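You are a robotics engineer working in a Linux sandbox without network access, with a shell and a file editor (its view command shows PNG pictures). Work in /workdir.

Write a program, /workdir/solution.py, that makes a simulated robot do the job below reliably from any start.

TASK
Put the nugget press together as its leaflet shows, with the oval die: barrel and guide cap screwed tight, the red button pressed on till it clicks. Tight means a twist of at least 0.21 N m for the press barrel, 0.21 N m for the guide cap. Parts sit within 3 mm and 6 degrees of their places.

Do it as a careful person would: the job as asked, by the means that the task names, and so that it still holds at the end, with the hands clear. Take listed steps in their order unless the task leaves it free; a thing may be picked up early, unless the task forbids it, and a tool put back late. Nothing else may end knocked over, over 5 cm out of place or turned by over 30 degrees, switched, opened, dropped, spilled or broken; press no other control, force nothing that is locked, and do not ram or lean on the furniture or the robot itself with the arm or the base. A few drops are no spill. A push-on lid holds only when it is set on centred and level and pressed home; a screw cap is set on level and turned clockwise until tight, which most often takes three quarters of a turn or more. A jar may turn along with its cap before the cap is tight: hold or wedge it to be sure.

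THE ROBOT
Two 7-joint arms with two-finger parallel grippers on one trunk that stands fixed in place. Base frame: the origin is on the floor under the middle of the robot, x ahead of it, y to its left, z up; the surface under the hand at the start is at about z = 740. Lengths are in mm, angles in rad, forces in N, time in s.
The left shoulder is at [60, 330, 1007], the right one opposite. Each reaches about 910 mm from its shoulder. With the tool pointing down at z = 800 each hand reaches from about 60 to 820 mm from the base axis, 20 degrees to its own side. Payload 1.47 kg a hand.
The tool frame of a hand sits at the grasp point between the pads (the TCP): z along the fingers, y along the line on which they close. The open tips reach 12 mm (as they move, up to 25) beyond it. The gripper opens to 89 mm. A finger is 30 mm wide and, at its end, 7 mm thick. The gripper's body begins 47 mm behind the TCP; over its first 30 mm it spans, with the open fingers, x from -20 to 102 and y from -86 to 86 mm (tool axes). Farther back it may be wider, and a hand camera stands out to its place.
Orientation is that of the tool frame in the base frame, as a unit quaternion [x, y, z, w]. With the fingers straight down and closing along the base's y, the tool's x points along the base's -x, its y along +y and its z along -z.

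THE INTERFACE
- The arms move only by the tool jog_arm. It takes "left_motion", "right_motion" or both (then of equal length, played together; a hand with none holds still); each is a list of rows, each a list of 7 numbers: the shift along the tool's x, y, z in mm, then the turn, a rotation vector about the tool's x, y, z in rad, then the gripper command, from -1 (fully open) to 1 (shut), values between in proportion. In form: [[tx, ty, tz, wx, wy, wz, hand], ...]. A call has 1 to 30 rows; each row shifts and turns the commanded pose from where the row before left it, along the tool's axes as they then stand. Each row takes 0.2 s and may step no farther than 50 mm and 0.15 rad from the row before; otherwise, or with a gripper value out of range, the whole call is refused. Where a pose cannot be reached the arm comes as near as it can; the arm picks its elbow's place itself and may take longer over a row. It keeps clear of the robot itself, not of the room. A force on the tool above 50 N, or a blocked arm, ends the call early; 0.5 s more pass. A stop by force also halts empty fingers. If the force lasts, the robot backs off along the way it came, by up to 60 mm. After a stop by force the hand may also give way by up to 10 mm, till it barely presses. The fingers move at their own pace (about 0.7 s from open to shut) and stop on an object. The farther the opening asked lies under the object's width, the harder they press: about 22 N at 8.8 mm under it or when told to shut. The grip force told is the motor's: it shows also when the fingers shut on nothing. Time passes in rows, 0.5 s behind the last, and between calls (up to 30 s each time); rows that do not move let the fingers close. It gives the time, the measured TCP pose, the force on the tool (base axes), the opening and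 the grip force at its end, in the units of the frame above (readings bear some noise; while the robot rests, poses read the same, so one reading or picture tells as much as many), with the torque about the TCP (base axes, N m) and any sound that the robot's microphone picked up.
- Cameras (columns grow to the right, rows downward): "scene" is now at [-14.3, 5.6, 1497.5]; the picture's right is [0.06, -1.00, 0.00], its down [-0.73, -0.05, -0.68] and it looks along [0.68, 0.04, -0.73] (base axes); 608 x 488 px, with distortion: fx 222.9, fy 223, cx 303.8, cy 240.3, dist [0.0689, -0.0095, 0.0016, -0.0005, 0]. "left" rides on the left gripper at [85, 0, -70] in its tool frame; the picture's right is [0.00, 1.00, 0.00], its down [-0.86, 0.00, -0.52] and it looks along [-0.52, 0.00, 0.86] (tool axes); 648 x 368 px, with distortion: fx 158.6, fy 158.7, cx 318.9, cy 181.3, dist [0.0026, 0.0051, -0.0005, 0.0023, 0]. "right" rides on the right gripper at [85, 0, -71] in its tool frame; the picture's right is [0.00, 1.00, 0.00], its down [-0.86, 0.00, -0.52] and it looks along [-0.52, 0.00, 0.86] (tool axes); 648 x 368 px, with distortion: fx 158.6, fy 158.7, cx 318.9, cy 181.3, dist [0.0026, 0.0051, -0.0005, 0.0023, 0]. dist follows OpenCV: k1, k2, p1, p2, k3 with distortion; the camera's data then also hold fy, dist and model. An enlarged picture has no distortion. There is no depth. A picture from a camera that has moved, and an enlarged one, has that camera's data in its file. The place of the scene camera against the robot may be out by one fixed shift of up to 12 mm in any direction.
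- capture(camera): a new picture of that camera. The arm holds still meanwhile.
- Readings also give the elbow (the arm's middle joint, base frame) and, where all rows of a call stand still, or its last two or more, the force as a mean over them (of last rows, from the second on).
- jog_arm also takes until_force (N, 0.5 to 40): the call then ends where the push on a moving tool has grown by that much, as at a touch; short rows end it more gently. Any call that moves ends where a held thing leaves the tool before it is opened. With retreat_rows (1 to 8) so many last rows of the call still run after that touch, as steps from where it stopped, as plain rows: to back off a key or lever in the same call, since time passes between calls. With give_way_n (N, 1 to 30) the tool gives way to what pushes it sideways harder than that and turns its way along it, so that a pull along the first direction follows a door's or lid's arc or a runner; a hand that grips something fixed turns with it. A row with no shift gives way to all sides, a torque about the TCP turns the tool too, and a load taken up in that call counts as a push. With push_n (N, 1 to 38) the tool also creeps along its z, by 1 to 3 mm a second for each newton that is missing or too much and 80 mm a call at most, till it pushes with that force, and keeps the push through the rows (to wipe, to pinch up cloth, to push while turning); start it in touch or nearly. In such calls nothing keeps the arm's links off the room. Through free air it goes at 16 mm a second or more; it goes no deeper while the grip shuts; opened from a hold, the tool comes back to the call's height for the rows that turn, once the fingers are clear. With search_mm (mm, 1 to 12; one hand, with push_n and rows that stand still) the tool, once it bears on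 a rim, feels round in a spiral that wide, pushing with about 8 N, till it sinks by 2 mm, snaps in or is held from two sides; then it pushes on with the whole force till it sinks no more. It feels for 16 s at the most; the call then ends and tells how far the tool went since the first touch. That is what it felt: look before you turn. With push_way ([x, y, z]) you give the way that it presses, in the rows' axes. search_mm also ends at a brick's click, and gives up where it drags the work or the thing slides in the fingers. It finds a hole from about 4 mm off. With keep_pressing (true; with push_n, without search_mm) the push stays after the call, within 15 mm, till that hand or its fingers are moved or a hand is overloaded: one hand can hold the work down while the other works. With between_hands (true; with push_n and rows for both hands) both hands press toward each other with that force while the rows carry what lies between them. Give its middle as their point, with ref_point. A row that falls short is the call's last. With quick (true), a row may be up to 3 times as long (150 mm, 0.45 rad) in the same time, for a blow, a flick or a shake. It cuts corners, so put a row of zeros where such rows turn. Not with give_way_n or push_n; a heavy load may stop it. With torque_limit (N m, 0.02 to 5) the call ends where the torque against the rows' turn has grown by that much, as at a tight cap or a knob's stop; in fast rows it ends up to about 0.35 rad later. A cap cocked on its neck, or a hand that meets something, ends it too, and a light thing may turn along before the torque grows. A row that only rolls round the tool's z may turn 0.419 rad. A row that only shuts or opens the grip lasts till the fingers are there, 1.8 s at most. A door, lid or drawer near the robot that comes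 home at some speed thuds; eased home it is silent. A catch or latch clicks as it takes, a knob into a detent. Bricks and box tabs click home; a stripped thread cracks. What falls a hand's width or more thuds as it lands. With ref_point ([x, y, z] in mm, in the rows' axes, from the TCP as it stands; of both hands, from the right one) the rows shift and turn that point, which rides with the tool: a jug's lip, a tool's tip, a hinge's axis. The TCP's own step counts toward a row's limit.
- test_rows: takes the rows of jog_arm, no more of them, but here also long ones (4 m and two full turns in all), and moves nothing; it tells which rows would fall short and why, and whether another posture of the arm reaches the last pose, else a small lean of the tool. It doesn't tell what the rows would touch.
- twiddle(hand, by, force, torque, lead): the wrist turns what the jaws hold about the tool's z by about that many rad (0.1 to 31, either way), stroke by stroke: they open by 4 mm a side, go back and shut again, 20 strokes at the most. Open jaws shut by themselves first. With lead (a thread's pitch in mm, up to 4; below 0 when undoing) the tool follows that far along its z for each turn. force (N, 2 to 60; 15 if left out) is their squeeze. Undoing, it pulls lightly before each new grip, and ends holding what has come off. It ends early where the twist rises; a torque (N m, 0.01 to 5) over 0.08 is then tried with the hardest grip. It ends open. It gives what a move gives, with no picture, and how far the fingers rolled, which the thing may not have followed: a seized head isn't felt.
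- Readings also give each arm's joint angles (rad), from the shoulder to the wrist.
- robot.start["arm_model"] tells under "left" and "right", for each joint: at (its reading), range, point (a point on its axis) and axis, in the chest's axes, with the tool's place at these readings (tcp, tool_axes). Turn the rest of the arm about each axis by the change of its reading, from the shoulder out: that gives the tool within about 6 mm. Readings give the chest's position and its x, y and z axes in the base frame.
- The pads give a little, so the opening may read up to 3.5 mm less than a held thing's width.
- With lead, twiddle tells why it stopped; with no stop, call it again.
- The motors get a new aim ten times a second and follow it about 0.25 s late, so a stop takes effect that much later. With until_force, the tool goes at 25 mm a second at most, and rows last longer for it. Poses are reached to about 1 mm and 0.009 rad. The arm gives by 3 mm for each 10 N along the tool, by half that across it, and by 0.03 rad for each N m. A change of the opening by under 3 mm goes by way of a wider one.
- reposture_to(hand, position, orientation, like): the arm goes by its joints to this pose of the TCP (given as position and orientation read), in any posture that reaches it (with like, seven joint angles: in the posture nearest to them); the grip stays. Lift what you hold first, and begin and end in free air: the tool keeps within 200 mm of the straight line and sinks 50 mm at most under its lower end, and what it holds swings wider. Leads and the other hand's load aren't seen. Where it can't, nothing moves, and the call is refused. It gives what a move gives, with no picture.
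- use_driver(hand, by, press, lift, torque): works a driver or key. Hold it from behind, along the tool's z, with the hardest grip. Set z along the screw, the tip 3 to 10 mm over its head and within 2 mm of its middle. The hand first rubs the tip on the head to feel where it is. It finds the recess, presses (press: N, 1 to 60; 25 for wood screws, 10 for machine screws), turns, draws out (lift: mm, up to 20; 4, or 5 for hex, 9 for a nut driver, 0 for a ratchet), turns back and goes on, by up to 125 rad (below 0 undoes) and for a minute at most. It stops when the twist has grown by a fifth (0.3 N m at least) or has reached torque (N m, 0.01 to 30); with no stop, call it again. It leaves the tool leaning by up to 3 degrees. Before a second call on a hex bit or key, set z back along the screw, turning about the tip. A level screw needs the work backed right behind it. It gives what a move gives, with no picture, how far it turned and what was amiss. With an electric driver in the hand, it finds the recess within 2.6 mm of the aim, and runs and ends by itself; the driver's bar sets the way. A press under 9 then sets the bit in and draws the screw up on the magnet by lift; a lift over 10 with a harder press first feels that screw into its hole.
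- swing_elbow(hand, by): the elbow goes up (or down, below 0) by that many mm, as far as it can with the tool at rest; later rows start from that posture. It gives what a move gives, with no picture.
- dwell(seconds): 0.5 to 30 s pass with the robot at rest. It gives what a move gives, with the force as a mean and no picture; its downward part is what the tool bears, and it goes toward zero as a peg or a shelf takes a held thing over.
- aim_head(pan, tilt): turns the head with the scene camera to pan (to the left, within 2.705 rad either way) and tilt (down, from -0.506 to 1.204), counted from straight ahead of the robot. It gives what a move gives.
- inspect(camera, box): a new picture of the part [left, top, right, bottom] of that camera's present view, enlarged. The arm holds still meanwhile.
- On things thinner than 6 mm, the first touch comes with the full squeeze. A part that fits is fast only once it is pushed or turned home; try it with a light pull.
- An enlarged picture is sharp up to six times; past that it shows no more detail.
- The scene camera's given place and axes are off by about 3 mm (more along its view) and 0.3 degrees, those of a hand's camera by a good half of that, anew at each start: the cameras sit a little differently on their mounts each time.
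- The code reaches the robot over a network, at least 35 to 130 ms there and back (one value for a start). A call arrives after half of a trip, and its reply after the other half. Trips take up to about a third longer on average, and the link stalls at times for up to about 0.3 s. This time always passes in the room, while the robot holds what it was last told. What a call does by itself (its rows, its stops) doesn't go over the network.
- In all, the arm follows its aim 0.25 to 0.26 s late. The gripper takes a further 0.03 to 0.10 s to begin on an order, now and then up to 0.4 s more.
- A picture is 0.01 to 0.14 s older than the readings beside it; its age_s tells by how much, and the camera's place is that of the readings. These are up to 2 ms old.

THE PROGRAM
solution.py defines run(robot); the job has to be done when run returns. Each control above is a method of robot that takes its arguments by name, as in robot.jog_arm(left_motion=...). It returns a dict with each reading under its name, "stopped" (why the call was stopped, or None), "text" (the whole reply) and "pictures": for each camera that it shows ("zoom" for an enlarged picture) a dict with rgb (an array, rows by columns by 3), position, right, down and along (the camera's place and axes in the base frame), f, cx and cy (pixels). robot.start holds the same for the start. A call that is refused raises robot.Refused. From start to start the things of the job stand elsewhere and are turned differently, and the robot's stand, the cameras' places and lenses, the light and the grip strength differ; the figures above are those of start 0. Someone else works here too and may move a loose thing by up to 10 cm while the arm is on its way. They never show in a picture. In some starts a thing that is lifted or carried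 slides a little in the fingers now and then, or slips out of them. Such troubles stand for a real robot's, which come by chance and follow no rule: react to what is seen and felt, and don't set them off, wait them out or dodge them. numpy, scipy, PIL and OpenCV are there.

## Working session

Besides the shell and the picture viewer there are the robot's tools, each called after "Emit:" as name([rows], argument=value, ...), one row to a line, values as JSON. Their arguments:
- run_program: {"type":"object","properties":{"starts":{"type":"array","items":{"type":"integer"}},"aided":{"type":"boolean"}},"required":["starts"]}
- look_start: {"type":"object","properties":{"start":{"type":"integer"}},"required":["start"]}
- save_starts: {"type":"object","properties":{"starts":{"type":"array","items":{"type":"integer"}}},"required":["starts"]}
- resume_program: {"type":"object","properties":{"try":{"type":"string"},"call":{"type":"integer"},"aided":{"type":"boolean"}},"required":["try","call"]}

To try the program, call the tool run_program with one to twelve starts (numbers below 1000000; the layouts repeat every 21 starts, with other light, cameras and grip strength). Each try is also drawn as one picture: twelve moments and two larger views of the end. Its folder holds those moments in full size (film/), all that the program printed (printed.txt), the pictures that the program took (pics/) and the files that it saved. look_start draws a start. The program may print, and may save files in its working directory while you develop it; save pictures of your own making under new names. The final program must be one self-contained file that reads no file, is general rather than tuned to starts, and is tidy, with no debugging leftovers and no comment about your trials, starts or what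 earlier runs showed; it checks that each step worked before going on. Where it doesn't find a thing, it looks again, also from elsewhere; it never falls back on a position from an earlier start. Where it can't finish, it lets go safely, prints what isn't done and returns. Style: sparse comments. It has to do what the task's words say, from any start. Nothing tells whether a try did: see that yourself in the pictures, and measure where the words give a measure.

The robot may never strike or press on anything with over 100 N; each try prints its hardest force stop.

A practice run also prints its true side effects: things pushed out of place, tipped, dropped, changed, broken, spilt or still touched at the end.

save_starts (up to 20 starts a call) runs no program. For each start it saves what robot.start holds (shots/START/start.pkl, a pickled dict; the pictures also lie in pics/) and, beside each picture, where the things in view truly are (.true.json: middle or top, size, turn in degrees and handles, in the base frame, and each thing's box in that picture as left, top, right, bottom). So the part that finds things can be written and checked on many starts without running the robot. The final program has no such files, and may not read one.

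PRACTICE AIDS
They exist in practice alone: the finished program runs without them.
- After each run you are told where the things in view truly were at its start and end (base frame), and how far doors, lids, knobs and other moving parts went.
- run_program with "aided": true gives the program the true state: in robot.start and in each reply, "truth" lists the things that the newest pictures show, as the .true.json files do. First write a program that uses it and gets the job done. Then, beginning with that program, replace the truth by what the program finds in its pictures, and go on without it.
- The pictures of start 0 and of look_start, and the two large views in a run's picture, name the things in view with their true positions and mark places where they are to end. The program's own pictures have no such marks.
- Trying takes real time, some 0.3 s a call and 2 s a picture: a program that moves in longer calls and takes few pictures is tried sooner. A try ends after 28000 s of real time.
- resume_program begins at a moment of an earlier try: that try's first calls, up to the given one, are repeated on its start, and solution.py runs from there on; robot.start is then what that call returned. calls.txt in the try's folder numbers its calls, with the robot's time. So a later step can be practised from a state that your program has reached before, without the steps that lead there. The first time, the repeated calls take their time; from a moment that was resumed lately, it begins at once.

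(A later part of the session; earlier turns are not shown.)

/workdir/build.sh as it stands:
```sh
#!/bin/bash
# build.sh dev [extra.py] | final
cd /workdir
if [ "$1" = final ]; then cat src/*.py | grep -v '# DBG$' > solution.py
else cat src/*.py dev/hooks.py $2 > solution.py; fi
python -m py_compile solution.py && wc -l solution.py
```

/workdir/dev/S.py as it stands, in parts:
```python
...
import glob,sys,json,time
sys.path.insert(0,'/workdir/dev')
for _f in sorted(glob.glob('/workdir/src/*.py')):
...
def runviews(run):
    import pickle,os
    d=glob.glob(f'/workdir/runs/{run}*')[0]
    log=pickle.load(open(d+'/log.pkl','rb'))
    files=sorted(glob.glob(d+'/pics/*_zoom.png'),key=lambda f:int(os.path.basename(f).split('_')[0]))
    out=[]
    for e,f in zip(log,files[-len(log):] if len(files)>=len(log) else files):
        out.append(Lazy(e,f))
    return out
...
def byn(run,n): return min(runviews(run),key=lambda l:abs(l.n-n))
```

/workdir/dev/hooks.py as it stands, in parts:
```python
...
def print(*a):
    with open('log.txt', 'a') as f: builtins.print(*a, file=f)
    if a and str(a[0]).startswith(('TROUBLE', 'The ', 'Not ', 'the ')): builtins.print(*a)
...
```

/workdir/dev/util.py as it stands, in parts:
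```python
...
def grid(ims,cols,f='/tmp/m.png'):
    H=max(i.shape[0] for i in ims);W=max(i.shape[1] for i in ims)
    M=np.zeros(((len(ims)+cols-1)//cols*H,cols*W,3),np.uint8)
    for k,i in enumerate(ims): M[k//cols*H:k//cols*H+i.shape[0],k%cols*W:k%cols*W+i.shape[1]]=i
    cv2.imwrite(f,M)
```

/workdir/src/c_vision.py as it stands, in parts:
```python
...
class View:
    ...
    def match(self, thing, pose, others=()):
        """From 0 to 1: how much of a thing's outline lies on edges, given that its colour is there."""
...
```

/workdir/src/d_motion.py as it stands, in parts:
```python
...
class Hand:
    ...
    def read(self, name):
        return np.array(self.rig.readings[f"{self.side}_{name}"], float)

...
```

Emit:
run_program(starts=[1,2,3,4,5,6,7,8], aided=true)

```text
start 1: the program crashed; ended at 876 s after 404 calls; force stops 0; side effects: press handle is still touched; picture: runs/017_start1/film.png
truly, at the start (base frame, mm): catch pan middle [707.0, -238.0, 751.0], turned -103.0 degrees; oval die middle [566.0, 51.0, 758.0], turned -75.0 degrees; press piston middle [709.0, 159.0, 801.0], turned -83.0 degrees; portion sleeve middle [535.0, -34.0, 747.0], turned -129.0 degrees; press handle middle [571.0, -277.0, 747.0], turned -21.0 degrees; press barrel middle [688.0, 49.0, 773.0], turned 33.0 degrees; guide cap middle [555.0, -185.0, 753.0], turned -105.0 degrees; handle button middle [711.0, -328.0, 748.0], turned 69.0 degrees; noodle die middle [573.0, 137.0, 758.0], turned -95.0 degrees; die board middle [570.0, 94.0, 747.0], turned -95.0 degrees; nugget press stand middle [713.0, -70.0, 772.0], turned -90.0 degrees; enamel pot cover middle [598.0, 340.0, 761.0], turned -90.0 degrees
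truly, at the end (base frame, mm): catch pan middle [710.0, -71.0, 765.0], turned -90.0 degrees; oval die middle [723.0, -70.0, 793.0], turned -92.0 degrees; press piston middle [723.0, -69.0, 857.0], turned -79.0 degrees; portion sleeve middle [723.0, -70.0, 886.0], turned -129.0 degrees; press handle middle [690.0, -116.0, 942.0], turned 65.0 degrees; press barrel middle [723.0, -70.0, 829.0], turned 36.0 degrees; guide cap middle [723.0, -70.0, 866.0], turned -85.0 degrees; handle button middle [711.0, -328.0, 748.0], turned 69.0 degrees; nugget press stand middle [713.0, -70.0, 772.0], turned -90.0 degrees; nugget press leaflet middle [897.0, -70.0, 873.0], turned -91.0 degrees; charcoal cartridge middle [588.0, 530.0, 761.0], turned -90.0 degrees; die board middle [570.0, 94.0, 747.0], turned -95.0 degrees; enamel pot cover middle [598.0, 340.0, 761.0], turned -90.0 degrees; noodle die middle [573.0, 137.0, 758.0], turned -95.0 degrees; oil filter pot middle [723.0, 425.0, 790.0], turned -90.0 degrees; filter bowl middle [723.0, 597.0, 772.0], turned -90.0 degrees
TROUBLE [111] the barrel slipped out of the fingers [('left', array([400. , 479.7, 999.9, -15. , 160.1]), 88.9), ('right', array([713.3, -25.8, 878.8,  49.7, 150. ]), 0.0)]
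TROUBLE [404] the right hand fell short [('left', array([ 399.9,  480. , 1000.2,  -15.1,  160. ]), 40.9), ('right', array([ 686.2, -122.8,  964.9,   65.6,  137.8]), 22.2)]
Traceback (most recent call last):
  File "solution.py", line 1215, in work
    self.fit(part)
    ~~~~~~~~^^^^^^
  File "solution.py", line 1190, in fit
    self.bring(hand, route[0])
    ~~~~~~~~~~^^^^^^^^^^^^^^^^
  File "solution.py", line 1077, in bring
    hand.travel(pose @ inv(hand.load.pose), self.bench.things())
    ~~~~~~~~~~~^^^^^^^^^^^^^^^^^^^^^^^^^^^^^^^^^^^^^^^^^^^^^^^^^
  File "solution.py", line 758, in travel
    self.move(path[:1], path, [goal], speed=20 if self.load else 35)
    ~~~~~~~~~^^^^^^^^^^^^^^^^^^^^^^^^^^^^^^^^^^^^^^^^^^^^^^^^^^^^^^^
  File "solution.py", line 733, in move
    why = self.follow(path)
  File "solution.py", line 722, in follow
    raise Trouble(f"the {self.side} hand fell short")
<run_path>.Trouble: the right hand fell short

During handling of the above exception, another exception occurred:

Traceback (most recent call last):
  File "solution.py", line 1236, in run
    Job(robot).work()
    ~~~~~~~~~~~~~~~^^
  File "solution.py", line 1219, in work
    self.recover()
    ~~~~~~~~~~~~^^
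  File "solution.py", line 1225, in recover
    raise Trouble("still holding")
<run_path>.Trouble: still holding

start 2: the program ran to its end; ended at 977 s after 476 calls; force stops 0; side effects: none; picture: runs/017_start2/film.png
truly, at the start (base frame, mm): catch pan middle [727.0, -127.0, 751.0], turned -97.0 degrees; oval die middle [558.0, 139.0, 758.0], turned -74.0 degrees; press piston middle [711.0, 241.0, 801.0], turned 15.0 degrees; portion sleeve middle [559.0, -132.0, 747.0], turned 103.0 degrees; press handle middle [725.0, -212.0, 747.0], turned -4.0 degrees; press barrel middle [727.0, 156.0, 773.0], turned -81.0 degrees; guide cap middle [577.0, 14.0, 753.0], turned -110.0 degrees; handle button middle [637.0, -132.0, 748.0], turned -70.0 degrees; noodle die middle [564.0, 224.0, 758.0], turned -94.0 degrees; die board middle [561.0, 181.0, 747.0], turned -94.0 degrees; nugget press stand middle [713.0, 30.0, 772.0], turned -90.0 degrees; party box cover middle [628.0, -372.0, 757.0], turned 0.0 degrees; enamel pot cover middle [598.0, 440.0, 761.0], turned -90.0 degrees
truly, at the end (base frame, mm): catch pan middle [710.0, 31.0, 765.0], turned -90.0 degrees; oval die middle [723.0, 31.0, 793.0], turned -93.0 degrees; press piston middle [723.0, 30.0, 857.0], turned 16.0 degrees; portion sleeve middle [723.0, 31.0, 886.0], turned 103.0 degrees; press handle middle [723.0, 30.0, 900.0], turned 90.0 degrees; press barrel middle [723.0, 30.0, 829.0], turned -91.0 degrees; guide cap middle [723.0, 30.0, 866.0], turned -99.0 degrees; handle button middle [723.0, 30.0, 916.0], turned -70.0 degrees; gold divider middle [568.0, -507.0, 768.0], turned -90.0 degrees; gold divider middle [568.0, -537.0, 768.0], turned -90.0 degrees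; divider holder middle [568.0, -522.0, 749.0], turned -90.0 degrees; enamel pot cover middle [598.0, 440.0, 761.0], turned -90.0 degrees; charcoal cartridge middle [588.0, 630.0, 761.0], turned -90.0 degrees; party box cover middle [628.0, -372.0, 757.0], turned 0.0 degrees; noodle die middle [564.0, 224.0, 758.0], turned -94.0 degrees; oil filter pot middle [723.0, 525.0, 790.0], turned -90.0 degrees

start 3: the program ran to its end; ended at 912 s after 435 calls; force stops 0; side effects: none; picture: runs/017_start3/film.png
truly, at the start (base frame, mm): catch pan middle [720.0, -112.0, 751.0], turned -86.0 degrees; oval die middle [582.0, 164.0, 758.0], turned -86.0 degrees; press piston middle [736.0, 255.0, 801.0], turned -113.0 degrees; portion sleeve middle [721.0, -189.0, 747.0], turned -1.0 degrees; press handle middle [581.0, -235.0, 747.0], turned -168.0 degrees; press barrel middle [729.0, 156.0, 773.0], turned -115.0 degrees; guide cap middle [581.0, -19.0, 753.0], turned -125.0 degrees; handle button middle [599.0, 67.0, 748.0], turned -178.0 degrees; noodle die middle [605.0, 247.0, 758.0], turned -106.0 degrees; die board middle [593.0, 206.0, 747.0], turned -106.0 degrees; party box cover middle [628.0, -372.0, 757.0], turned 0.0 degrees; gold divider middle [568.0, -507.0, 768.0], turned -90.0 degrees; enamel pot cover middle [598.0, 440.0, 761.0], turned -90.0 degrees
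truly, at the end (base frame, mm): catch pan middle [710.0, 29.0, 765.0], turned -90.0 degrees; oval die middle [723.0, 31.0, 793.0], turned -93.0 degrees; press piston middle [723.0, 31.0, 857.0], turned -112.0 degrees; portion sleeve middle [723.0, 31.0, 886.0], turned -1.0 degrees; press handle middle [723.0, 30.0, 900.0], turned -90.0 degrees; press barrel middle [723.0, 30.0, 829.0], turned -105.0 degrees; guide cap middle [723.0, 30.0, 866.0], turned -114.0 degrees; handle button middle [723.0, 31.0, 916.0], turned -178.0 degrees; gold divider middle [568.0, -507.0, 768.0], turned -90.0 degrees; gold divider middle [568.0, -537.0, 768.0], turned -90.0 degrees; divider holder middle [568.0, -522.0, 749.0], turned -90.0 degrees; enamel pot cover middle [598.0, 440.0, 761.0], turned -90.0 degrees; charcoal cartridge middle [588.0, 630.0, 761.0], turned -90.0 degrees; party box cover middle [628.0, -372.0, 757.0], turned 0.0 degrees; noodle die middle [605.0, 247.0, 758.0], turned -106.0 degrees; oil filter pot middle [723.0, 525.0, 790.0], turned -90.0 degrees

start 4: the program ran to its end; ended at 550 s after 217 calls; force stops 0; side effects: none; picture: runs/017_start4/film.png
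truly, at the start (base frame, mm): catch pan middle [721.0, -213.0, 751.0], turned -92.0 degrees; oval die middle [589.0, 35.0, 758.0], turned -59.0 degrees; press piston middle [696.0, 60.0, 801.0], turned -80.0 degrees; portion sleeve middle [613.0, -323.0, 747.0], turned 81.0 degrees; press handle middle [777.0, -307.0, 747.0], turned 1.0 degrees; press barrel middle [552.0, -83.0, 773.0], turned -96.0 degrees; guide cap middle [597.0, -221.0, 753.0], turned -102.0 degrees; handle button middle [525.0, -265.0, 748.0], turned 50.0 degrees; noodle die middle [573.0, 119.0, 758.0], turned -79.0 degrees; die board middle [581.0, 77.0, 747.0], turned -79.0 degrees; party box cover middle [628.0, -472.0, 757.0], turned 0.0 degrees; gold divider middle [568.0, -607.0, 768.0], turned -90.0 degrees
truly, at the end (base frame, mm): catch pan middle [656.0, -185.0, 760.0], turned -89.0 degrees; oval die middle [589.0, 35.0, 758.0], turned -59.0 degrees; press piston middle [696.0, 60.0, 801.0], turned -80.0 degrees; portion sleeve middle [613.0, -323.0, 747.0], turned 81.0 degrees; press handle middle [777.0, -307.0, 747.0], turned 1.0 degrees; press barrel middle [673.0, 150.0, 773.0], turned -96.0 degrees; guide cap middle [610.0, -225.0, 753.0], turned -101.0 degrees; handle button middle [525.0, -265.0, 748.0], turned 50.0 degrees; gold divider middle [568.0, -607.0, 768.0], turned -90.0 degrees; charcoal cartridge middle [588.0, 530.0, 761.0], turned -90.0 degrees; gold divider middle [568.0, -637.0, 768.0], turned -90.0 degrees; divider holder middle [568.0, -622.0, 749.0], turned -90.0 degrees; party box cover middle [628.0, -472.0, 757.0], turned 0.0 degrees; enamel pot cover middle [598.0, 340.0, 761.0], turned -90.0 degrees; oil filter pot middle [723.0, 425.0, 790.0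], turned -90.0 degrees; filter bowl middle [723.0, 597.0, 772.0], turned -90.0 degrees
TROUBLE [86] the catch pan slipped out of the fingers [('left', array([ 399.7,  479.9, 1000.5,  -15.2,  160.1]), 77.6), ('right', array([ 593.4, -121.7,  853.9,   -0.1,  149.8]), 0.2)]
TROUBLE [132] the catch pan could not be picked up [('left', array([ 400.1,  479.9, 1000.2,  -15.2,  160.1]), 77.6), ('right', array([ 587.9, -180.7,  815.2,   -2.8,  149.8]), 49.9)]
TROUBLE [170] the catch pan could not be picked up [('left', array([ 400.1,  480. , 1000.2,  -15.2,  160.1]), 77.6), ('right', array([ 592. , -180. ,  815.6,   -3. ,  150.1]), 49.9)]
TROUBLE [211] the catch pan could not be picked up [('left', array([ 400.1,  480. , 1000.2,  -15.2,  160.1]), 77.6), ('right', array([ 595.4, -178.1,  815.7,    1. ,  150. ]), 49.9)]

start 5: the program ran to its end; ended at 1042 s after 488 calls; force stops 0; side effects: none; picture: runs/017_start5/film.png
truly, at the start (base frame, mm): catch pan middle [701.0, 2.0, 751.0], turned -85.0 degrees; oval die middle [569.0, 220.0, 758.0], turned -74.0 degrees; press piston middle [676.0, 353.0, 801.0], turned -34.0 degrees; portion sleeve middle [516.0, -8.0, 747.0], turned 55.0 degrees; press handle middle [655.0, -73.0, 747.0], turned 6.0 degrees; press barrel middle [699.0, 255.0, 773.0], turned 26.0 degrees; guide cap middle [589.0, 6.0, 753.0], turned 76.0 degrees; handle button middle [597.0, 102.0, 748.0], turned -17.0 degrees; noodle die middle [575.0, 306.0, 758.0], turned -94.0 degrees; die board middle [572.0, 263.0, 747.0], turned -94.0 degrees; party box cover middle [628.0, -272.0, 757.0], turned 0.0 degrees
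truly, at the end (base frame, mm): catch pan middle [710.0, 130.0, 765.0], turned -90.0 degrees; oval die middle [723.0, 130.0, 793.0], turned -92.0 degrees; press piston middle [723.0, 130.0, 857.0], turned -30.0 degrees; portion sleeve middle [723.0, 130.0, 886.0], turned 55.0 degrees; press handle middle [723.0, 130.0, 900.0], turned -90.0 degrees; press barrel middle [723.0, 130.0, 829.0], turned 35.0 degrees; guide cap middle [723.0, 130.0, 866.0], turned 106.0 degrees; handle button middle [723.0, 130.0, 916.0], turned -17.0 degrees; gold divider middle [568.0, -437.0, 768.0], turned -90.0 degrees; gold divider middle [568.0, -407.0, 768.0], turned -90.0 degrees; divider holder middle [568.0, -422.0, 749.0], turned -90.0 degrees; enamel pot cover middle [598.0, 540.0, 761.0], turned -90.0 degrees; noodle die middle [575.0, 306.0, 758.0], turned -94.0 degrees; die board middle [572.0, 263.0, 747.0], turned -94.0 degrees; party box cover middle [628.0, -272.0, 757.0], turned 0.0 degrees; charcoal cartridge middle [588.0, 730.0, 761.0], turned -90.0 degrees
TROUBLE [51] the catch pan slipped out of the fingers [('left', array([640.1,  -1.3, 849.7,   5. , 149.9]), 0.0), ('right', array([ 399.6, -480.1, 1000.2,   15.1,  159.8]), 89.0)]
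TROUBLE [78] the catch pan slipped out of the fingers [('left', array([638.5,   1.5, 852.6,   5.1, 150.1]), 0.0), ('right', array([ 399.9, -480.4, 1000.2,   15.1,  159.8]), 89.0)]
TROUBLE [416] no hand can take the handle [('left', array([627.3, 185.2, 938.1, -30.1, 135.4]), 40.5), ('right', array([ 399.9, -480.2, 1000.2,   15.1,  159.8]), 89.0)]

start 6: the program ran to its end; ended at 1004 s after 509 calls; force stops 2, the hardest at 50 N; side effects: none; picture: runs/017_start6/film.png
truly, at the start (base frame, mm): catch pan middle [669.0, -102.0, 751.0], turned -91.0 degrees; oval die middle [593.0, 189.0, 758.0], turned -77.0 degrees; press piston middle [708.0, 250.0, 801.0], turned 151.0 degrees; portion sleeve middle [608.0, 117.0, 747.0], turned -167.0 degrees; press handle middle [736.0, -231.0, 747.0], turned 168.0 degrees; press barrel middle [734.0, 161.0, 773.0], turned 78.0 degrees; guide cap middle [525.0, -3.0, 753.0], turned 159.0 degrees; handle button middle [757.0, -131.0, 748.0], turned -54.0 degrees; die board middle [598.0, 232.0, 747.0], turned -97.0 degrees; noodle die middle [603.0, 274.0, 758.0], turned -97.0 degrees
truly, at the end (base frame, mm): catch pan middle [702.0, 31.0, 765.0], turned -90.0 degrees; oval die middle [723.0, 30.0, 793.0], turned -93.0 degrees; press piston middle [723.0, 31.0, 857.0], turned 156.0 degrees; portion sleeve middle [723.0, 31.0, 886.0], turned 169.0 degrees; press handle middle [723.0, 31.0, 900.0], turned -80.0 degrees; press barrel middle [723.0, 30.0, 829.0], turned 67.0 degrees; guide cap middle [723.0, 30.0, 866.0], turned 169.0 degrees; handle button middle [789.0, -51.0, 748.0], turned -96.0 degrees; gold divider middle [568.0, -507.0, 768.0], turned -90.0 degrees; gold divider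 middle [568.0, -537.0, 768.0], turned -90.0 degrees; divider holder middle [568.0, -522.0, 749.0], turned -90.0 degrees; enamel pot cover middle [598.0, 440.0, 761.0], turned -90.0 degrees; charcoal cartridge middle [588.0, 630.0, 761.0], turned -90.0 degrees; party box cover middle [628.0, -372.0, 757.0], turned 0.0 degrees; noodle die middle [603.0, 274.0, 758.0], turned -97.0 degrees; oil filter pot middle [723.0, 525.0, 790.0], turned -90.0 degrees
TROUBLE [474] the button slipped out of the fingers [('left', array([399.7, 480.3, 999.8, -15.2, 159.9]), 31.5), ('right', array([726.8,  -6.4, 965. ,  20.4, 144.8]), 0.0)]
TROUBLE [487] the left hand was stopped: stopped in row 30 (left hand): the force on the tool passed its limit at 50 N (the readings are from after the stop); the commanded pose is now the measured one [('left', array([794.8, -47.9, 865.8, -39.9, 148. ]), 42.9), ('right', array([ 400.3, -479.8, 1000.2,   14.8,  159.8]), 88.9)]
TROUBLE [495] the left hand was stopped: stopped in row 30 (left hand): the arm was blocked (hand on something outside); the commanded pose is now the measured one [('left', array([795.1, -46.9, 865.9, -39.8, 147.9]), 42.9), ('right', array([ 400.2, -479.9, 1000.1,   14.8,  159.8]), 88.9)]
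TROUBLE [503] the left hand was stopped: stopped in row 30 (left hand): the force on the tool passed its limit at 50 N (the readings are from after the stop); the commanded pose is now the measured one [('left', array([795.2, -46.5, 865.4, -40.5, 148.2]), 42.9), ('right', array([ 400.2, -479.9, 1000.1,   14.8,  159.8]), 88.9)]

start 7: the program ran to its end; ended at 953 s after 457 calls; force stops 0; side effects: none; picture: runs/017_start7/film.png
truly, at the start (base frame, mm): catch pan middle [708.0, -64.0, 751.0], turned -93.0 degrees; oval die middle [601.0, 234.0, 758.0], turned -49.0 degrees; press piston middle [706.0, 265.0, 801.0], turned -118.0 degrees; portion sleeve middle [556.0, -107.0, 747.0], turned -110.0 degrees; press handle middle [734.0, -171.0, 747.0], turned -36.0 degrees; press barrel middle [581.0, 75.0, 773.0], turned -81.0 degrees; guide cap middle [554.0, -42.0, 753.0], turned -96.0 degrees; handle button middle [620.0, -91.0, 748.0], turned 77.0 degrees; noodle die middle [570.0, 314.0, 758.0], turned -69.0 degrees; die board middle [585.0, 274.0, 747.0], turned -69.0 degrees; party box cover middle [628.0, -322.0, 757.0], turned 0.0 degrees; nugget press stand middle [713.0, 80.0, 772.0], turned -90.0 degrees; enamel pot cover middle [598.0, 490.0, 761.0], turned -90.0 degrees; gauze strainer middle [726.0, 412.0, 752.0], turned -90.0 degrees; gold divider middle [568.0, -457.0, 768.0], turned -90.0 degrees
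truly, at the end (base frame, mm): catch pan middle [710.0, 81.0, 765.0], turned -90.0 degrees; oval die middle [723.0, 81.0, 793.0], turned -92.0 degrees; press piston middle [723.0, 81.0, 857.0], turned -118.0 degrees; portion sleeve middle [723.0, 80.0, 886.0], turned -109.0 degrees; press handle middle [723.0, 80.0, 900.0], turned -90.0 degrees; press barrel middle [723.0, 80.0, 829.0], turned -109.0 degrees; guide cap middle [723.0, 80.0, 866.0], turned -56.0 degrees; handle button middle [723.0, 81.0, 916.0], turned 76.0 degrees; gold divider middle [568.0, -487.0, 768.0], turned -90.0 degrees; gold divider middle [568.0, -457.0, 768.0], turned -90.0 degrees; divider holder middle [568.0, -472.0, 749.0], turned -90.0 degrees; enamel pot cover middle [598.0, 490.0, 761.0], turned -90.0 degrees; noodle die middle [570.0, 314.0, 758.0], turned -69.0 degrees; charcoal cartridge middle [588.0, 680.0, 761.0], turned -90.0 degrees; party box cover middle [628.0, -322.0, 757.0], turned 0.0 degrees; die board middle [585.0, 274.0, 747.0], turned -69.0 degrees

start 8: the program ran to its end; ended at 1019 s after 488 calls; force stops 0; side effects: none; picture: runs/017_start8/film.png
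truly, at the start (base frame, mm): catch pan middle [691.0, -203.0, 751.0], turned -104.0 degrees; oval die middle [577.0, 33.0, 758.0], turned -78.0 degrees; press piston middle [734.0, 143.0, 801.0], turned -171.0 degrees; portion sleeve middle [636.0, -303.0, 747.0], turned 111.0 degrees; press handle middle [720.0, -308.0, 747.0], turned -6.0 degrees; press barrel middle [742.0, 61.0, 773.0], turned 108.0 degrees; guide cap middle [567.0, -88.0, 753.0], turned 160.0 degrees; handle button middle [586.0, -156.0, 748.0], turned -9.0 degrees; noodle die middle [589.0, 118.0, 758.0], turned -98.0 degrees; die board middle [583.0, 75.0, 747.0], turned -98.0 degrees; party box cover middle [628.0, -472.0, 757.0], turned 0.0 degrees; nugget press stand middle [713.0, -70.0, 772.0], turned -90.0 degrees
truly, at the end (base frame, mm): catch pan middle [710.0, -70.0, 765.0], turned -90.0 degrees; oval die middle [723.0, -70.0, 793.0], turned -93.0 degrees; press piston middle [723.0, -70.0, 857.0], turned -170.0 degrees; portion sleeve middle [723.0, -69.0, 886.0], turned 127.0 degrees; press handle middle [724.0, -70.0, 900.0], turned 90.0 degrees; press barrel middle [723.0, -70.0, 829.0], turned 128.0 degrees; guide cap middle [723.0, -70.0, 866.0], turned -171.0 degrees; handle button middle [723.0, -70.0, 916.0], turned -9.0 degrees; gold divider middle [568.0, -607.0, 768.0], turned -90.0 degrees; charcoal cartridge middle [588.0, 530.0, 761.0], turned -90.0 degrees; gold divider middle [568.0, -637.0, 768.0], turned -90.0 degrees; divider holder middle [568.0, -622.0, 749.0], turned -90.0 degrees; party box cover middle [628.0, -472.0, 757.0], turned 0.0 degrees; enamel pot cover middle [598.0, 340.0, 761.0], turned -90.0 degrees; oil filter pot middle [723.0, 425.0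, 790.0], turned -90.0 degrees; filter bowl middle [723.0, 597.0, 772.0], turned -90.0 degrees
```

```bash
cd /workdir
for s in 1 2 3 4 5 6 7 8; do echo "== $s"; grep -E "STOP|follow|aside|reach|TROUBLE" runs/017_start$s/log.txt | cut -c1-210; done
```

```text
== 1
   #111 STOP stopped in row 14 (right hand): the held thing left the tool; the commanded pose is now the measured one
TROUBLE [111] the barrel slipped out of the fingers [('left', array([400. , 479.7, 999.9, -15. , 160.1]), 88.9), ('right', array([713.3, -25.8, 878.8,  49.7, 150. ]), 0.0)]
   #404 ['right hand out of reach, approached as far as the arm can: row 22 (row 22: the arm is stretched; short by 11.0 mm and 0.087 rad)']
TROUBLE [404] the right hand fell short [('left', array([ 399.9,  480. , 1000.2,  -15.1,  160. ]), 40.9), ('right', array([ 686.2, -122.8,  964.9,   65.6,  137.8]), 22.2)]
== 2
aside guide cap
== 3
aside guide cap
  follow catch pan 0.5 [ 732.7 -110.1  740.     4.5    0. ]
== 4
aside barrel
   #86 STOP stopped in row 14 (right hand): the held thing left the tool; the commanded pose is now the measured one
TROUBLE [86] the catch pan slipped out of the fingers [('left', array([ 399.7,  479.9, 1000.5,  -15.2,  160.1]), 77.6), ('right', array([ 593.4, -121.7,  853.9,   -0.1,  149.8]), 0.2)]
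TROUBLE [132] the catch pan could not be picked up [('left', array([ 400.1,  479.9, 1000.2,  -15.2,  160.1]), 77.6), ('right', array([ 587.9, -180.7,  815.2,   -2.8,  149.8]), 49.9)]
  follow catch pan 0.48 [ 662.  -184.1  740.    -4.3    0. ]
TROUBLE [170] the catch pan could not be picked up [('left', array([ 400.1,  480. , 1000.2,  -15.2,  160.1]), 77.6), ('right', array([ 592. , -180. ,  815.6,   -3. ,  150.1]), 49.9)]
TROUBLE [211] the catch pan could not be picked up [('left', array([ 400.1,  480. , 1000.2,  -15.2,  160.1]), 77.6), ('right', array([ 595.4, -178.1,  815.7,    1. ,  150. ]), 49.9)]
== 5
   #51 STOP stopped in row 8 (left hand): the held thing left the tool; the commanded pose is now the measured one
TROUBLE [51] the catch pan slipped out of the fingers [('left', array([640.1,  -1.3, 849.7,   5. , 149.9]), 0.0), ('right', array([ 399.6, -480.1, 1000.2,   15.1,  159.8]), 89.0)]
   #78 STOP stopped in row 10 (left hand): the held thing left the tool; the commanded pose is now the measured one
TROUBLE [78] the catch pan slipped out of the fingers [('left', array([638.5,   1.5, 852.6,   5.1, 150.1]), 0.0), ('right', array([ 399.9, -480.4, 1000.2,   15.1,  159.8]), 89.0)]
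  no reach left 6 -90 left hand would fall short: row 1, 2, 3, 4, 5 (row 1: joint 7 at its end (1 is at the shoulder); short by 77.0 mm and 0.175 rad; another posture of the arm reaches the last pose)
  no reach left 6 -90 left hand would fall short: row 4, 5 (row 4: the arm is stretched; short by 60.0 mm and 0.349 rad; another posture of the arm reaches the last pose)
TROUBLE [416] no hand can take the handle [('left', array([627.3, 185.2, 938.1, -30.1, 135.4]), 40.5), ('right', array([ 399.9, -480.2, 1000.2,   15.1,  159.8]), 89.0)]
== 6
   #474 STOP stopped in row 19 (right hand): the held thing left the tool; the commanded pose is now the measured one
TROUBLE [474] the button slipped out of the fingers [('left', array([399.7, 480.3, 999.8, -15.2, 159.9]), 31.5), ('right', array([726.8,  -6.4, 965. ,  20.4, 144.8]), 0.0)]
   #487 STOP stopped in row 30 (left hand): the force on the tool passed its limit at 50 N (the readings are from after the stop); the commanded pose is now the measured one
TROUBLE [487] the left hand was stopped: stopped in row 30 (left hand): the force on the tool passed its limit at 50 N (the readings are from after the stop); the commanded pose is now the measured one [('left'
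   #495 STOP stopped in row 30 (left hand): the arm was blocked (hand on something outside); the commanded pose is now the measured one
TROUBLE [495] the left hand was stopped: stopped in row 30 (left hand): the arm was blocked (hand on something outside); the commanded pose is now the measured one [('left', array([795.1, -46.9, 865.9, -39.8, 1
   #503 STOP stopped in row 30 (left hand): the force on the tool passed its limit at 50 N (the readings are from after the stop); the commanded pose is now the measured one
TROUBLE [503] the left hand was stopped: stopped in row 30 (left hand): the force on the tool passed its limit at 50 N (the readings are from after the stop); the commanded pose is now the measured one [('left'
== 7
aside barrel
== 8
aside guide cap
  follow guide cap 0.79 [590.3 -52.6 740.   -0.1   0. ]
```

```bash
cd /workdir; cat > dev/after.py <<'E'
# montage of the views that follow each TROUBLE 'slipped' of runs
import sys,re; sys.path.insert(0,'/workdir/dev')
from S import *
ims=[]
for run in sys.argv[1:]:
    Ls=runviews(run); d=glob.glob(f'/workdir/runs/{run}')[0]
    for l in open(d+'/log.txt'):
        m=re.match(r'TROUBLE \[(\d+)\].*slipped',l)
        if m:
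            nxt=[x for x in Ls if x.n>int(m.group(1))][:3]
            for x in nxt:
                im=cv2.imread(x.file); im=im if x.camera=='scene' else im[::-1,::-1].copy()
                im=cv2.resize(im,(456,int(456*im.shape[0]/im.shape[1])),interpolation=cv2.INTER_AREA)
                cv2.putText(im,f'{run} {x.n}',(4,14),0,.45,(0,255,255),1); ims.append(im)
grid(ims,3)
E
python dev/after.py 017_start1 017_start4 017_start5 017_start6; for s in 1 4 5 6; do echo "== $s"; grep -B7 -A12 -m1 "slipped" runs/017_start$s/log.txt | grep -v "^survey \(sleeve\|handle\|piston\)" | cut -c1-130; done
```

```text
== 1
  track barrel 0.64 [688.1  49.5 740.    0.    0. ]
      true press barrel [688.0, 49.0, 773.0] 33.0 0 [740.0, 806.0]
  track barrel 0.64 [688.   49.1 740.   -0.    0. ]
      true press barrel [688.0, 49.0, 773.0] 33.0 0 [740.0, 806.0]
  at grip [ 0.5 -0.1 -0.1] [-0.4  1.1  1.8]
  width 55.4 27.0 [-0.1  0.2  0. ]
   #111 STOP stopped in row 14 (right hand): the held thing left the tool; the commanded pose is now the measured one
TROUBLE [111] the barrel slipped out of the fingers [('left', array([400. , 479.7, 999.9, -15. , 160.1]), 88.9), ('right', array([
survey barrel 0.64 [691.4  42.1 740.    0.    0. ] cpu 111
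survey guide cap 0.82 [ 553.7 -187.   740.    -0.     0. ] cpu 119
survey button 0.84 [ 709.4 -329.5  740.    -0.     0. ] cpu 126
barrel [121] cpu 126 269.2
  options 462 [np.float64(0.4), np.float64(0.5), np.float64(0.5)]
  plan barrel right 60 60 30
  track barrel 0.63 [692.2  41.4 740.    0.    0. ]
      true press barrel [692.0, 41.0, 773.0] 36.0 0 [740.0, 806.0]
  track barrel 0.58 [692.3  41.5 740.    0.    0. ]
== 4
  track catch pan 0.62 [ 735.1 -213.7  740.    -1.7    0. ]
      true catch pan [721.0, -213.0, 751.0] -92.0 0 [740.0, 763.0]
  track catch pan 0.57 [ 734.2 -212.7  740.    -1.7    0. ]
      true catch pan [721.0, -213.0, 751.0] -92.0 0 [740.0, 763.0]
  at grip [-0.4 -0.2  0.4] [ 0.5  0.2 -0.3]
  width 28.0 28.1 [ 0.3 -0.5 -0.4]
   #86 STOP stopped in row 14 (right hand): the held thing left the tool; the commanded pose is now the measured one
TROUBLE [86] the catch pan slipped out of the fingers [('left', array([ 399.7,  479.9, 1000.5,  -15.2,  160.1]), 77.6), ('right', 
survey catch pan 0.44 [ 665.4 -187.   740.    -3.3    0. ] cpu 127
survey oval die 0.89 [589.   35.1 754.5 -59.7   0. ] cpu 138
survey barrel 0.71 [673.7 150.1 740.    0.    0. ] cpu 142
survey guide cap 0.43 [675.1 149.6 740.    0.    0. ] cpu 150
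survey button 0.87 [ 523.7 -264.2  740.    -0.     0. ] cpu 156
catch pan [96] cpu 156 230.8
  options 6 [np.float64(0.9), np.float64(1.2), np.float64(1.3)]
  plan catch pan right -3 0 30
  track catch pan 0.49 [ 659.9 -185.2  740.    -3.6    0. ]
== 5
  track catch pan 0.61 [714.3   2.9 740.    5.    0. ]
      true catch pan [701.0, 2.0, 751.0] -85.0 0 [740.0, 763.0]
  track catch pan 0.62 [714.3   4.5 740.    5.    0. ]
      true catch pan [701.0, 2.0, 751.0] -85.0 0 [740.0, 763.0]
  at grip [-0.3  0.4 -0.1] [-0.3 -0.1 -0.5]
  width 27.9 27.8 [-1.1 -0.4 -0.1]
   #51 STOP stopped in row 8 (left hand): the held thing left the tool; the commanded pose is now the measured one
TROUBLE [51] the catch pan slipped out of the fingers [('left', array([640.1,  -1.3, 849.7,   5. , 149.9]), 0.0), ('right', array(
survey catch pan 0.72 [715.8   2.9 740.    4.9   0. ] cpu 115
survey oval die 0.87 [566.5 221.2 754.5 -73.3   0. ] cpu 124
survey barrel 0.68 [698.  255.9 740.    0.    0. ] cpu 129
survey guide cap 0.72 [586.9   4.5 740.   -0.    0. ] cpu 137
survey button 0.83 [594.5 101.5 740.   -0.    0. ] cpu 142
catch pan [61] cpu 142 167.2
  options 6 [np.float64(1.0), np.float64(1.0), np.float64(1.4)]
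  plan catch pan left 5 0 30
  track catch pan 0.63 [715.9   5.1 740.    5.3   0. ]
== 6
      true handle button [757.0, -131.0, 748.0] -54.0 0 [740.0, 756.0]
  track button 0.84 [ 756.8 -130.7  740.     0.     0. ]
      true handle button [757.0, -131.0, 748.0] -54.0 0 [740.0, 756.0]
  at grip [-0.2  0.3 -0.3] [ 0.3  0.3 -0.6]
  width 20.3 27.4 [0.4 0.2 0.5]
   #474 STOP stopped in row 19 (right hand): the held thing left the tool; the commanded pose is now the measured one
   #474 heard thud
TROUBLE [474] the button slipped out of the fingers [('left', array([399.7, 480.3, 999.8, -15.2, 159.9]), 31.5), ('right', array([
survey button 0.64 [792.2 -51.9 740.    0.    0. ] cpu 132
button [484] cpu 132 944.9
  options 125 [np.float64(3.0), np.float64(3.0), np.float64(3.0)]
  plan button left -40 -40 35
   #487 STOP stopped in row 30 (left hand): the force on the tool passed its limit at 50 N (the readings are from after the stop);
TROUBLE [487] the left hand was stopped: stopped in row 30 (left hand): the force on the tool passed its limit at 50 N (the readin
survey button 0.51 [791.3 -51.6 740.    0.    0. ] cpu 135
button [493] cpu 135 965.1
  options 125 [np.float64(3.0), np.float64(3.0), np.float64(3.0)]
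  plan button left -40 -40 35
   #495 STOP stopped in row 30 (left hand): the arm was blocked (hand on something outside); the commanded pose is now the measure
TROUBLE [495] the left hand was stopped: stopped in row 30 (left hand): the arm was blocked (hand on something outside); the comma
```

View /tmp/m.png

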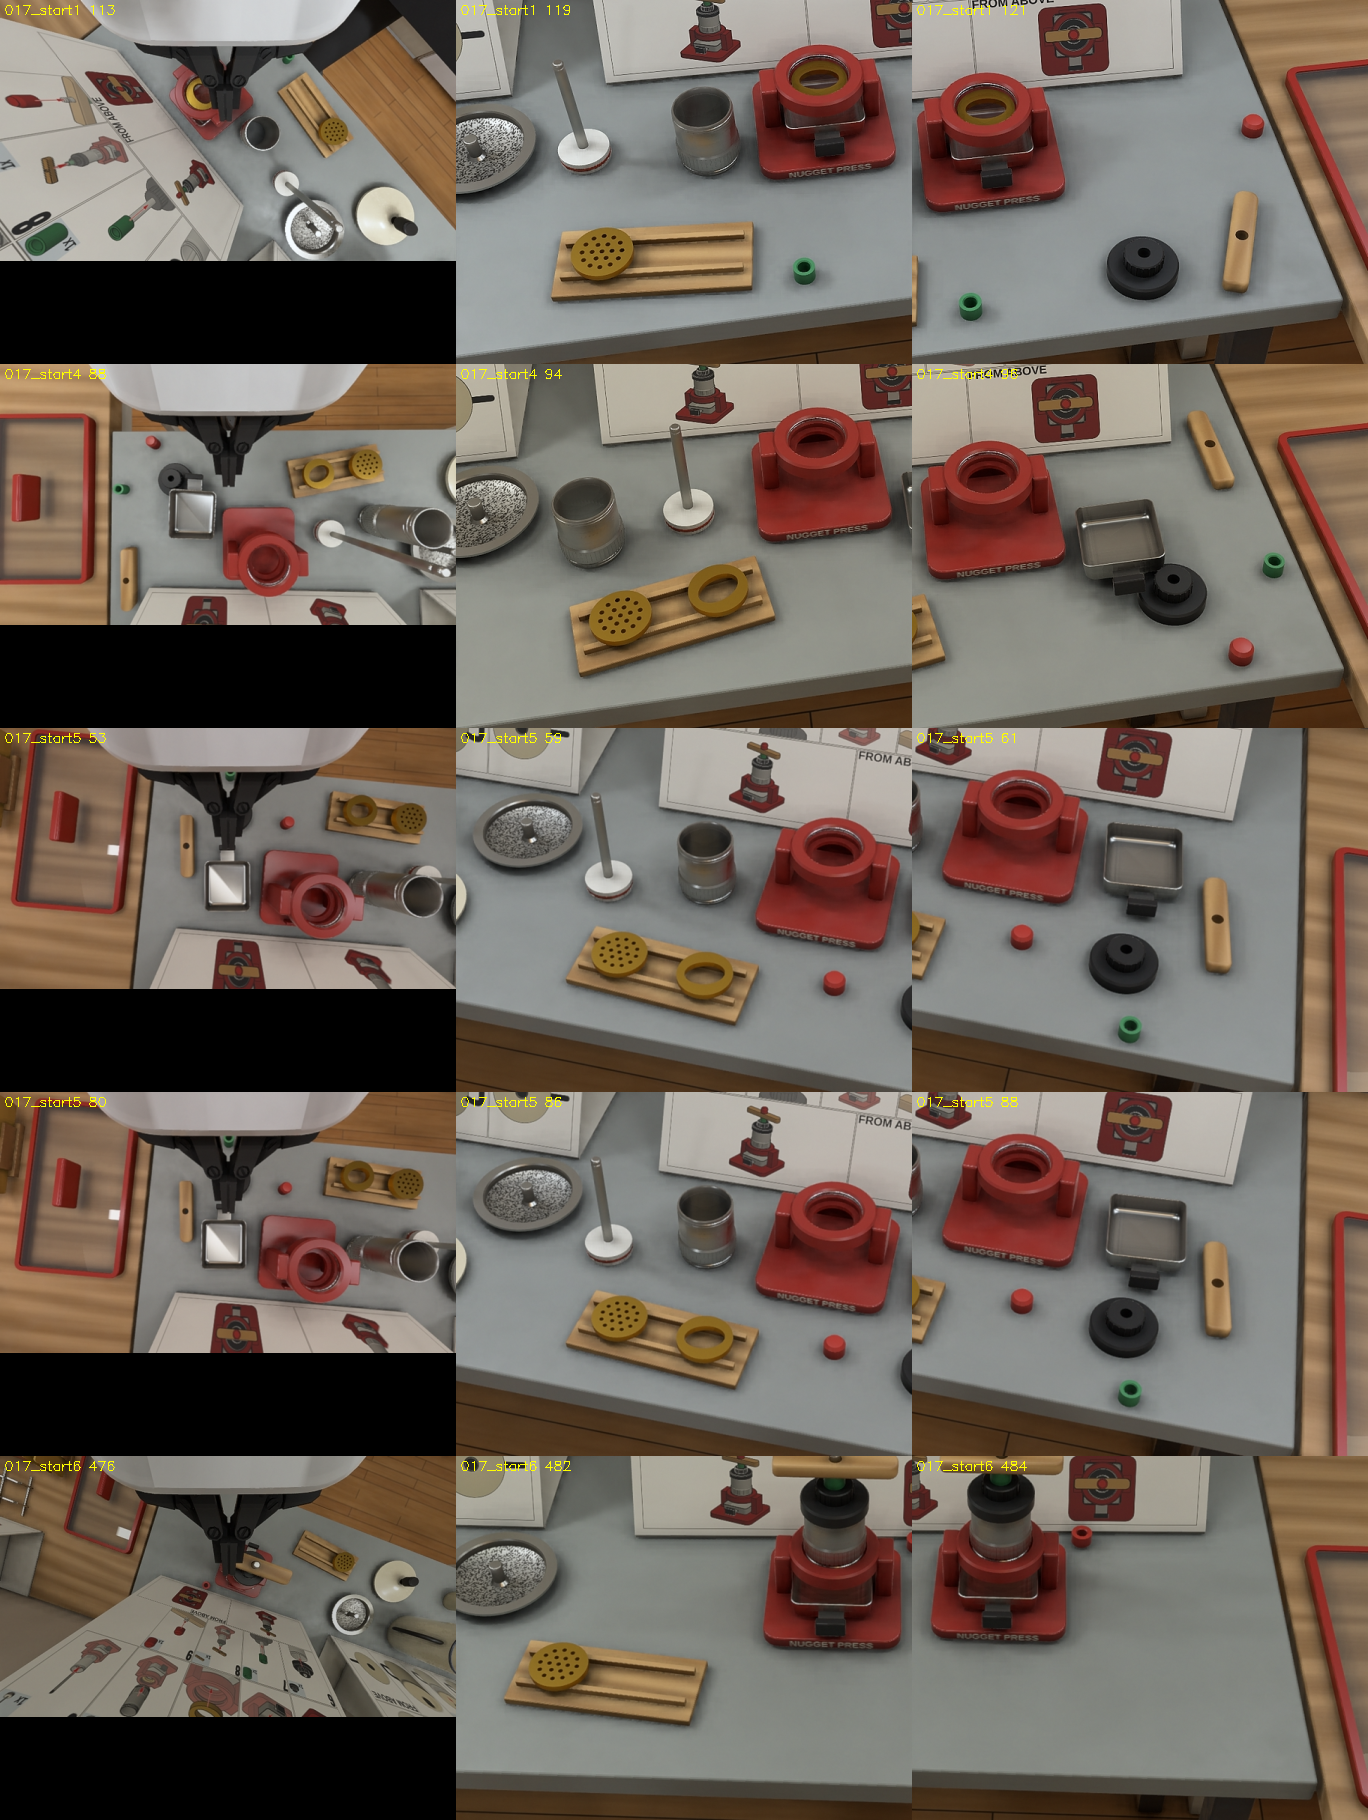

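```bash
cd /workdir; cat > dev/stats.py <<'E'
import re,sys,glob,numpy as np
num=lambda s:[float(x) for x in re.findall(r'-?\d+\.?\d*',s)]
for d in sorted(sum([glob.glob(f'/workdir/runs/{a}*') for a in sys.argv[1:]],[])):
    L=open(d+'/log.txt').read().split('\n'); part=''; out=[]
    for i,l in enumerate(L):
        if re.match(r'^[a-z ]+ \[\d+\] cpu',l): part=l.split(' [')[0].split()[-1]
        if l.startswith('  held'):
            v=num(l); dd=np.array(v[1:6])-v[6:11]
            if v[0]<.5 or np.abs(dd[:3]).max()>1.3 or abs(dd[4])>1.5: out.append(f'{part} held {v[0]} d={np.round(dd,1)} z={v[3]} | {L[i+1].strip()[-48:]}')
        if l.startswith('  check'):
            v=num(l)
            if min(v[:2])<.45 or part=='die': out.append(f'{part} {l.strip()} | {L[i+1].strip()[-48:]}')
        if l.startswith('  track'):
            v=num(l)
            if v and v[0]<.5: out.append(f'{l.strip()} | {L[i+1].strip()[-48:]}')
        if l.startswith('  tight') and not 715<num(l)[0]<745: out.append(part+l)
        if l.startswith('survey') and num(l)[0]<.5: out.append(l)
    print(d.split('/')[-1]); print('\n'.join('   '+o for o in out))
E
python dev/stats.py 017
```

```text
017_start1
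   die check [0.78, 0.85] [723.  -69.9 790.5 -91.9   0.5] | die [723.0, -70.0, 793.0] -92.0 0 [790.0, 796.0]
   piston held 0.45 d=[ 0.5 -0.1  0.1  0.   0.1] z=879.2 | on [722.0, -69.0, 940.0] -79.0 0 [878.0, 1001.0]
017_start2
   pan check [0.41, 0.57] [723.   30.9 753.9   0.4   1.9] |  pan [711.0, 31.0, 765.0] -90.0 0 [754.0, 777.0]
   die check [0.88, 0.79] [723.   30.5 790.2 -93.5   0.4] |  die [723.0, 31.0, 793.0] -93.0 0 [790.0, 796.0]
   piston held 0.48 d=[0.2 0.2 0.  0.  0. ] z=876.7 | iston [723.0, 29.0, 938.0] 16.0 0 [877.0, 999.0]
017_start3
   survey die board 0.49 [599.1 209.9 740.   74.5   0. ] cpu 32
   track catch pan 0.4 [ 734.6 -111.9  740.     3.8    0. ] | an [720.0, -112.0, 751.0] -86.0 0 [740.0, 763.0]
   track catch pan 0.45 [ 734.2 -111.3  740.     4.9    0. ] | an [720.0, -112.0, 751.0] -86.0 0 [740.0, 763.0]
   pan check [0.32, 0.63] [723.3  30.3 753.7   0.1   1.4] |  pan [710.0, 30.0, 765.0] -90.0 0 [754.0, 777.0]
   die check [0.88, 0.6] [722.8  30.9 790.7  86.7   0.3] |  die [723.0, 31.0, 793.0] -93.0 0 [790.0, 796.0]
017_start4
   survey catch pan 0.44 [ 665.4 -187.   740.    -3.3    0. ] cpu 127
   survey guide cap 0.43 [675.1 149.6 740.    0.    0. ] cpu 150
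   track catch pan 0.49 [ 659.9 -185.2  740.    -3.6    0. ] | an [645.0, -184.0, 760.0] -94.0 8 [739.0, 781.0]
   survey guide cap 0.43 [675.1 149.6 740.    0.    0. ] cpu 207
   track catch pan 0.38 [ 662.6 -185.1  740.    -1.5    0. ] | an [648.0, -184.0, 760.0] -92.0 8 [739.0, 781.0]
   survey guide cap 0.44 [675.1 149.5 740.    0.    0. ] cpu 290
   track catch pan 0.48 [ 667.6 -185.3  740.    -0.2    0. ] | an [653.0, -185.0, 760.0] -91.0 8 [739.0, 781.0]
   track catch pan 0.49 [ 667.5 -177.6  740.     0.5    0. ] | an [654.0, -185.0, 760.0] -90.0 8 [739.0, 781.0]
   track catch pan 0.46 [ 668.9 -185.4  740.     0.5    0. ] | an [655.0, -185.0, 760.0] -89.0 8 [739.0, 781.0]
   survey catch pan 0.43 [ 682.6 -186.8  740.     3.8    0. ] cpu 321
   survey guide cap 0.44 [675.1 149.6 740.    0.    0. ] cpu 341
017_start5
   pan check [0.42, 0.57] [723.6 129.5 753.3  -0.2   1. ] | pan [710.0, 130.0, 765.0] -90.0 0 [754.0, 777.0]
   die check [0.48, 0.88] [722.6 129.6 790.4 -91.    1.8] | die [723.0, 129.0, 793.0] -92.0 0 [790.0, 796.0]
   piston held 0.46 d=[0.  0.  0.1 0.  0.1] z=875.9 | ton [723.0, 130.0, 937.0] -30.0 0 [876.0, 998.0]
017_start6
   pan held 0.35 d=[-0.6  0.  -1.5  0.   0.9] z=757.7 |  pan [605.0, 30.0, 767.0] -89.0 0 [755.0, 779.0]
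   pan check [0.25, 0.0] [722.8  31.  753.9   0.3   0.7] |  pan [702.0, 31.0, 765.0] -90.0 0 [754.0, 777.0]
   die check [0.74, 0.81] [723.2  29.8 789.9 -92.5   0.4] |  die [723.0, 30.0, 793.0] -93.0 0 [790.0, 796.0]
   barrel held 0.4 d=[-0.1  0.2  0.5  0.  -0.2] z=820.2 | arrel [722.0, 29.0, 849.0] 67.0 2 [815.0, 884.0]
   barrel held 0.37 d=[ 0.3  0.2 -0.3  0.1 -0.1] z=820.8 | arrel [722.0, 30.0, 850.0] 67.0 0 [817.0, 883.0]
   piston held 0.49 d=[ 0.3 -0.1  0.1  0.  -0.1] z=876.7 | ston [722.0, 30.0, 935.0] 147.0 0 [874.0, 996.0]
   piston check [0.65, 0.44] [723.3  29.9 795.7  -0.1   0.1] | ston [723.0, 30.0, 857.0] 147.0 0 [796.0, 918.0]
017_start7
   survey die board 0.46 [588.1 265.9 740.  -68.9   0. ] cpu 33
   track catch pan 0.47 [722.6 -65.5 740.   -3.2   0. ] | pan [708.0, -64.0, 751.0] -93.0 0 [740.0, 763.0]
   pan check [0.38, 0.63] [723.5  80.1 753.6  -0.1   1.2] |  pan [710.0, 81.0, 765.0] -90.0 0 [754.0, 777.0]
   die check [0.89, 0.61] [722.9  80.7 790.2 -92.9   0.6] |  die [723.0, 81.0, 793.0] -92.0 0 [790.0, 796.0]
   piston held 0.48 d=[0.2 0.  0.2 0.  0.2] z=877.5 | ton [723.0, 80.0, 938.0] -118.0 0 [877.0, 999.0]
   piston check [0.7, 0.38] [723.4  79.5 796.    0.    0.2] | ton [723.0, 80.0, 857.0] -118.0 0 [796.0, 918.0]
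017_start8
   survey die board 0.49 [589.6  79.5 740.   81.4   0. ] cpu 31
   track guide cap 0.12 [575.1 -76.3 740.    0.    0. ] | cap [590.0, -53.0, 753.0] 165.0 0 [740.0, 766.0]
   die check [0.82, 0.86] [722.9 -70.  790.3 -93.8   0.1] | die [723.0, -70.0, 793.0] -93.0 0 [790.0, 796.0]
   barrel  tight after 760
   piston held 0.48 d=[0.4 0.2 0.  0.  0.2] z=877.9 | n [723.0, -69.0, 939.0] -170.0 0 [878.0, 1000.0]
   cap held 0.33 d=[-0.1 -0.1  1.1  0.   0.2] z=933.9 | ap [723.0, -70.0, 946.0] -171.0 1 [932.0, 959.0]
```

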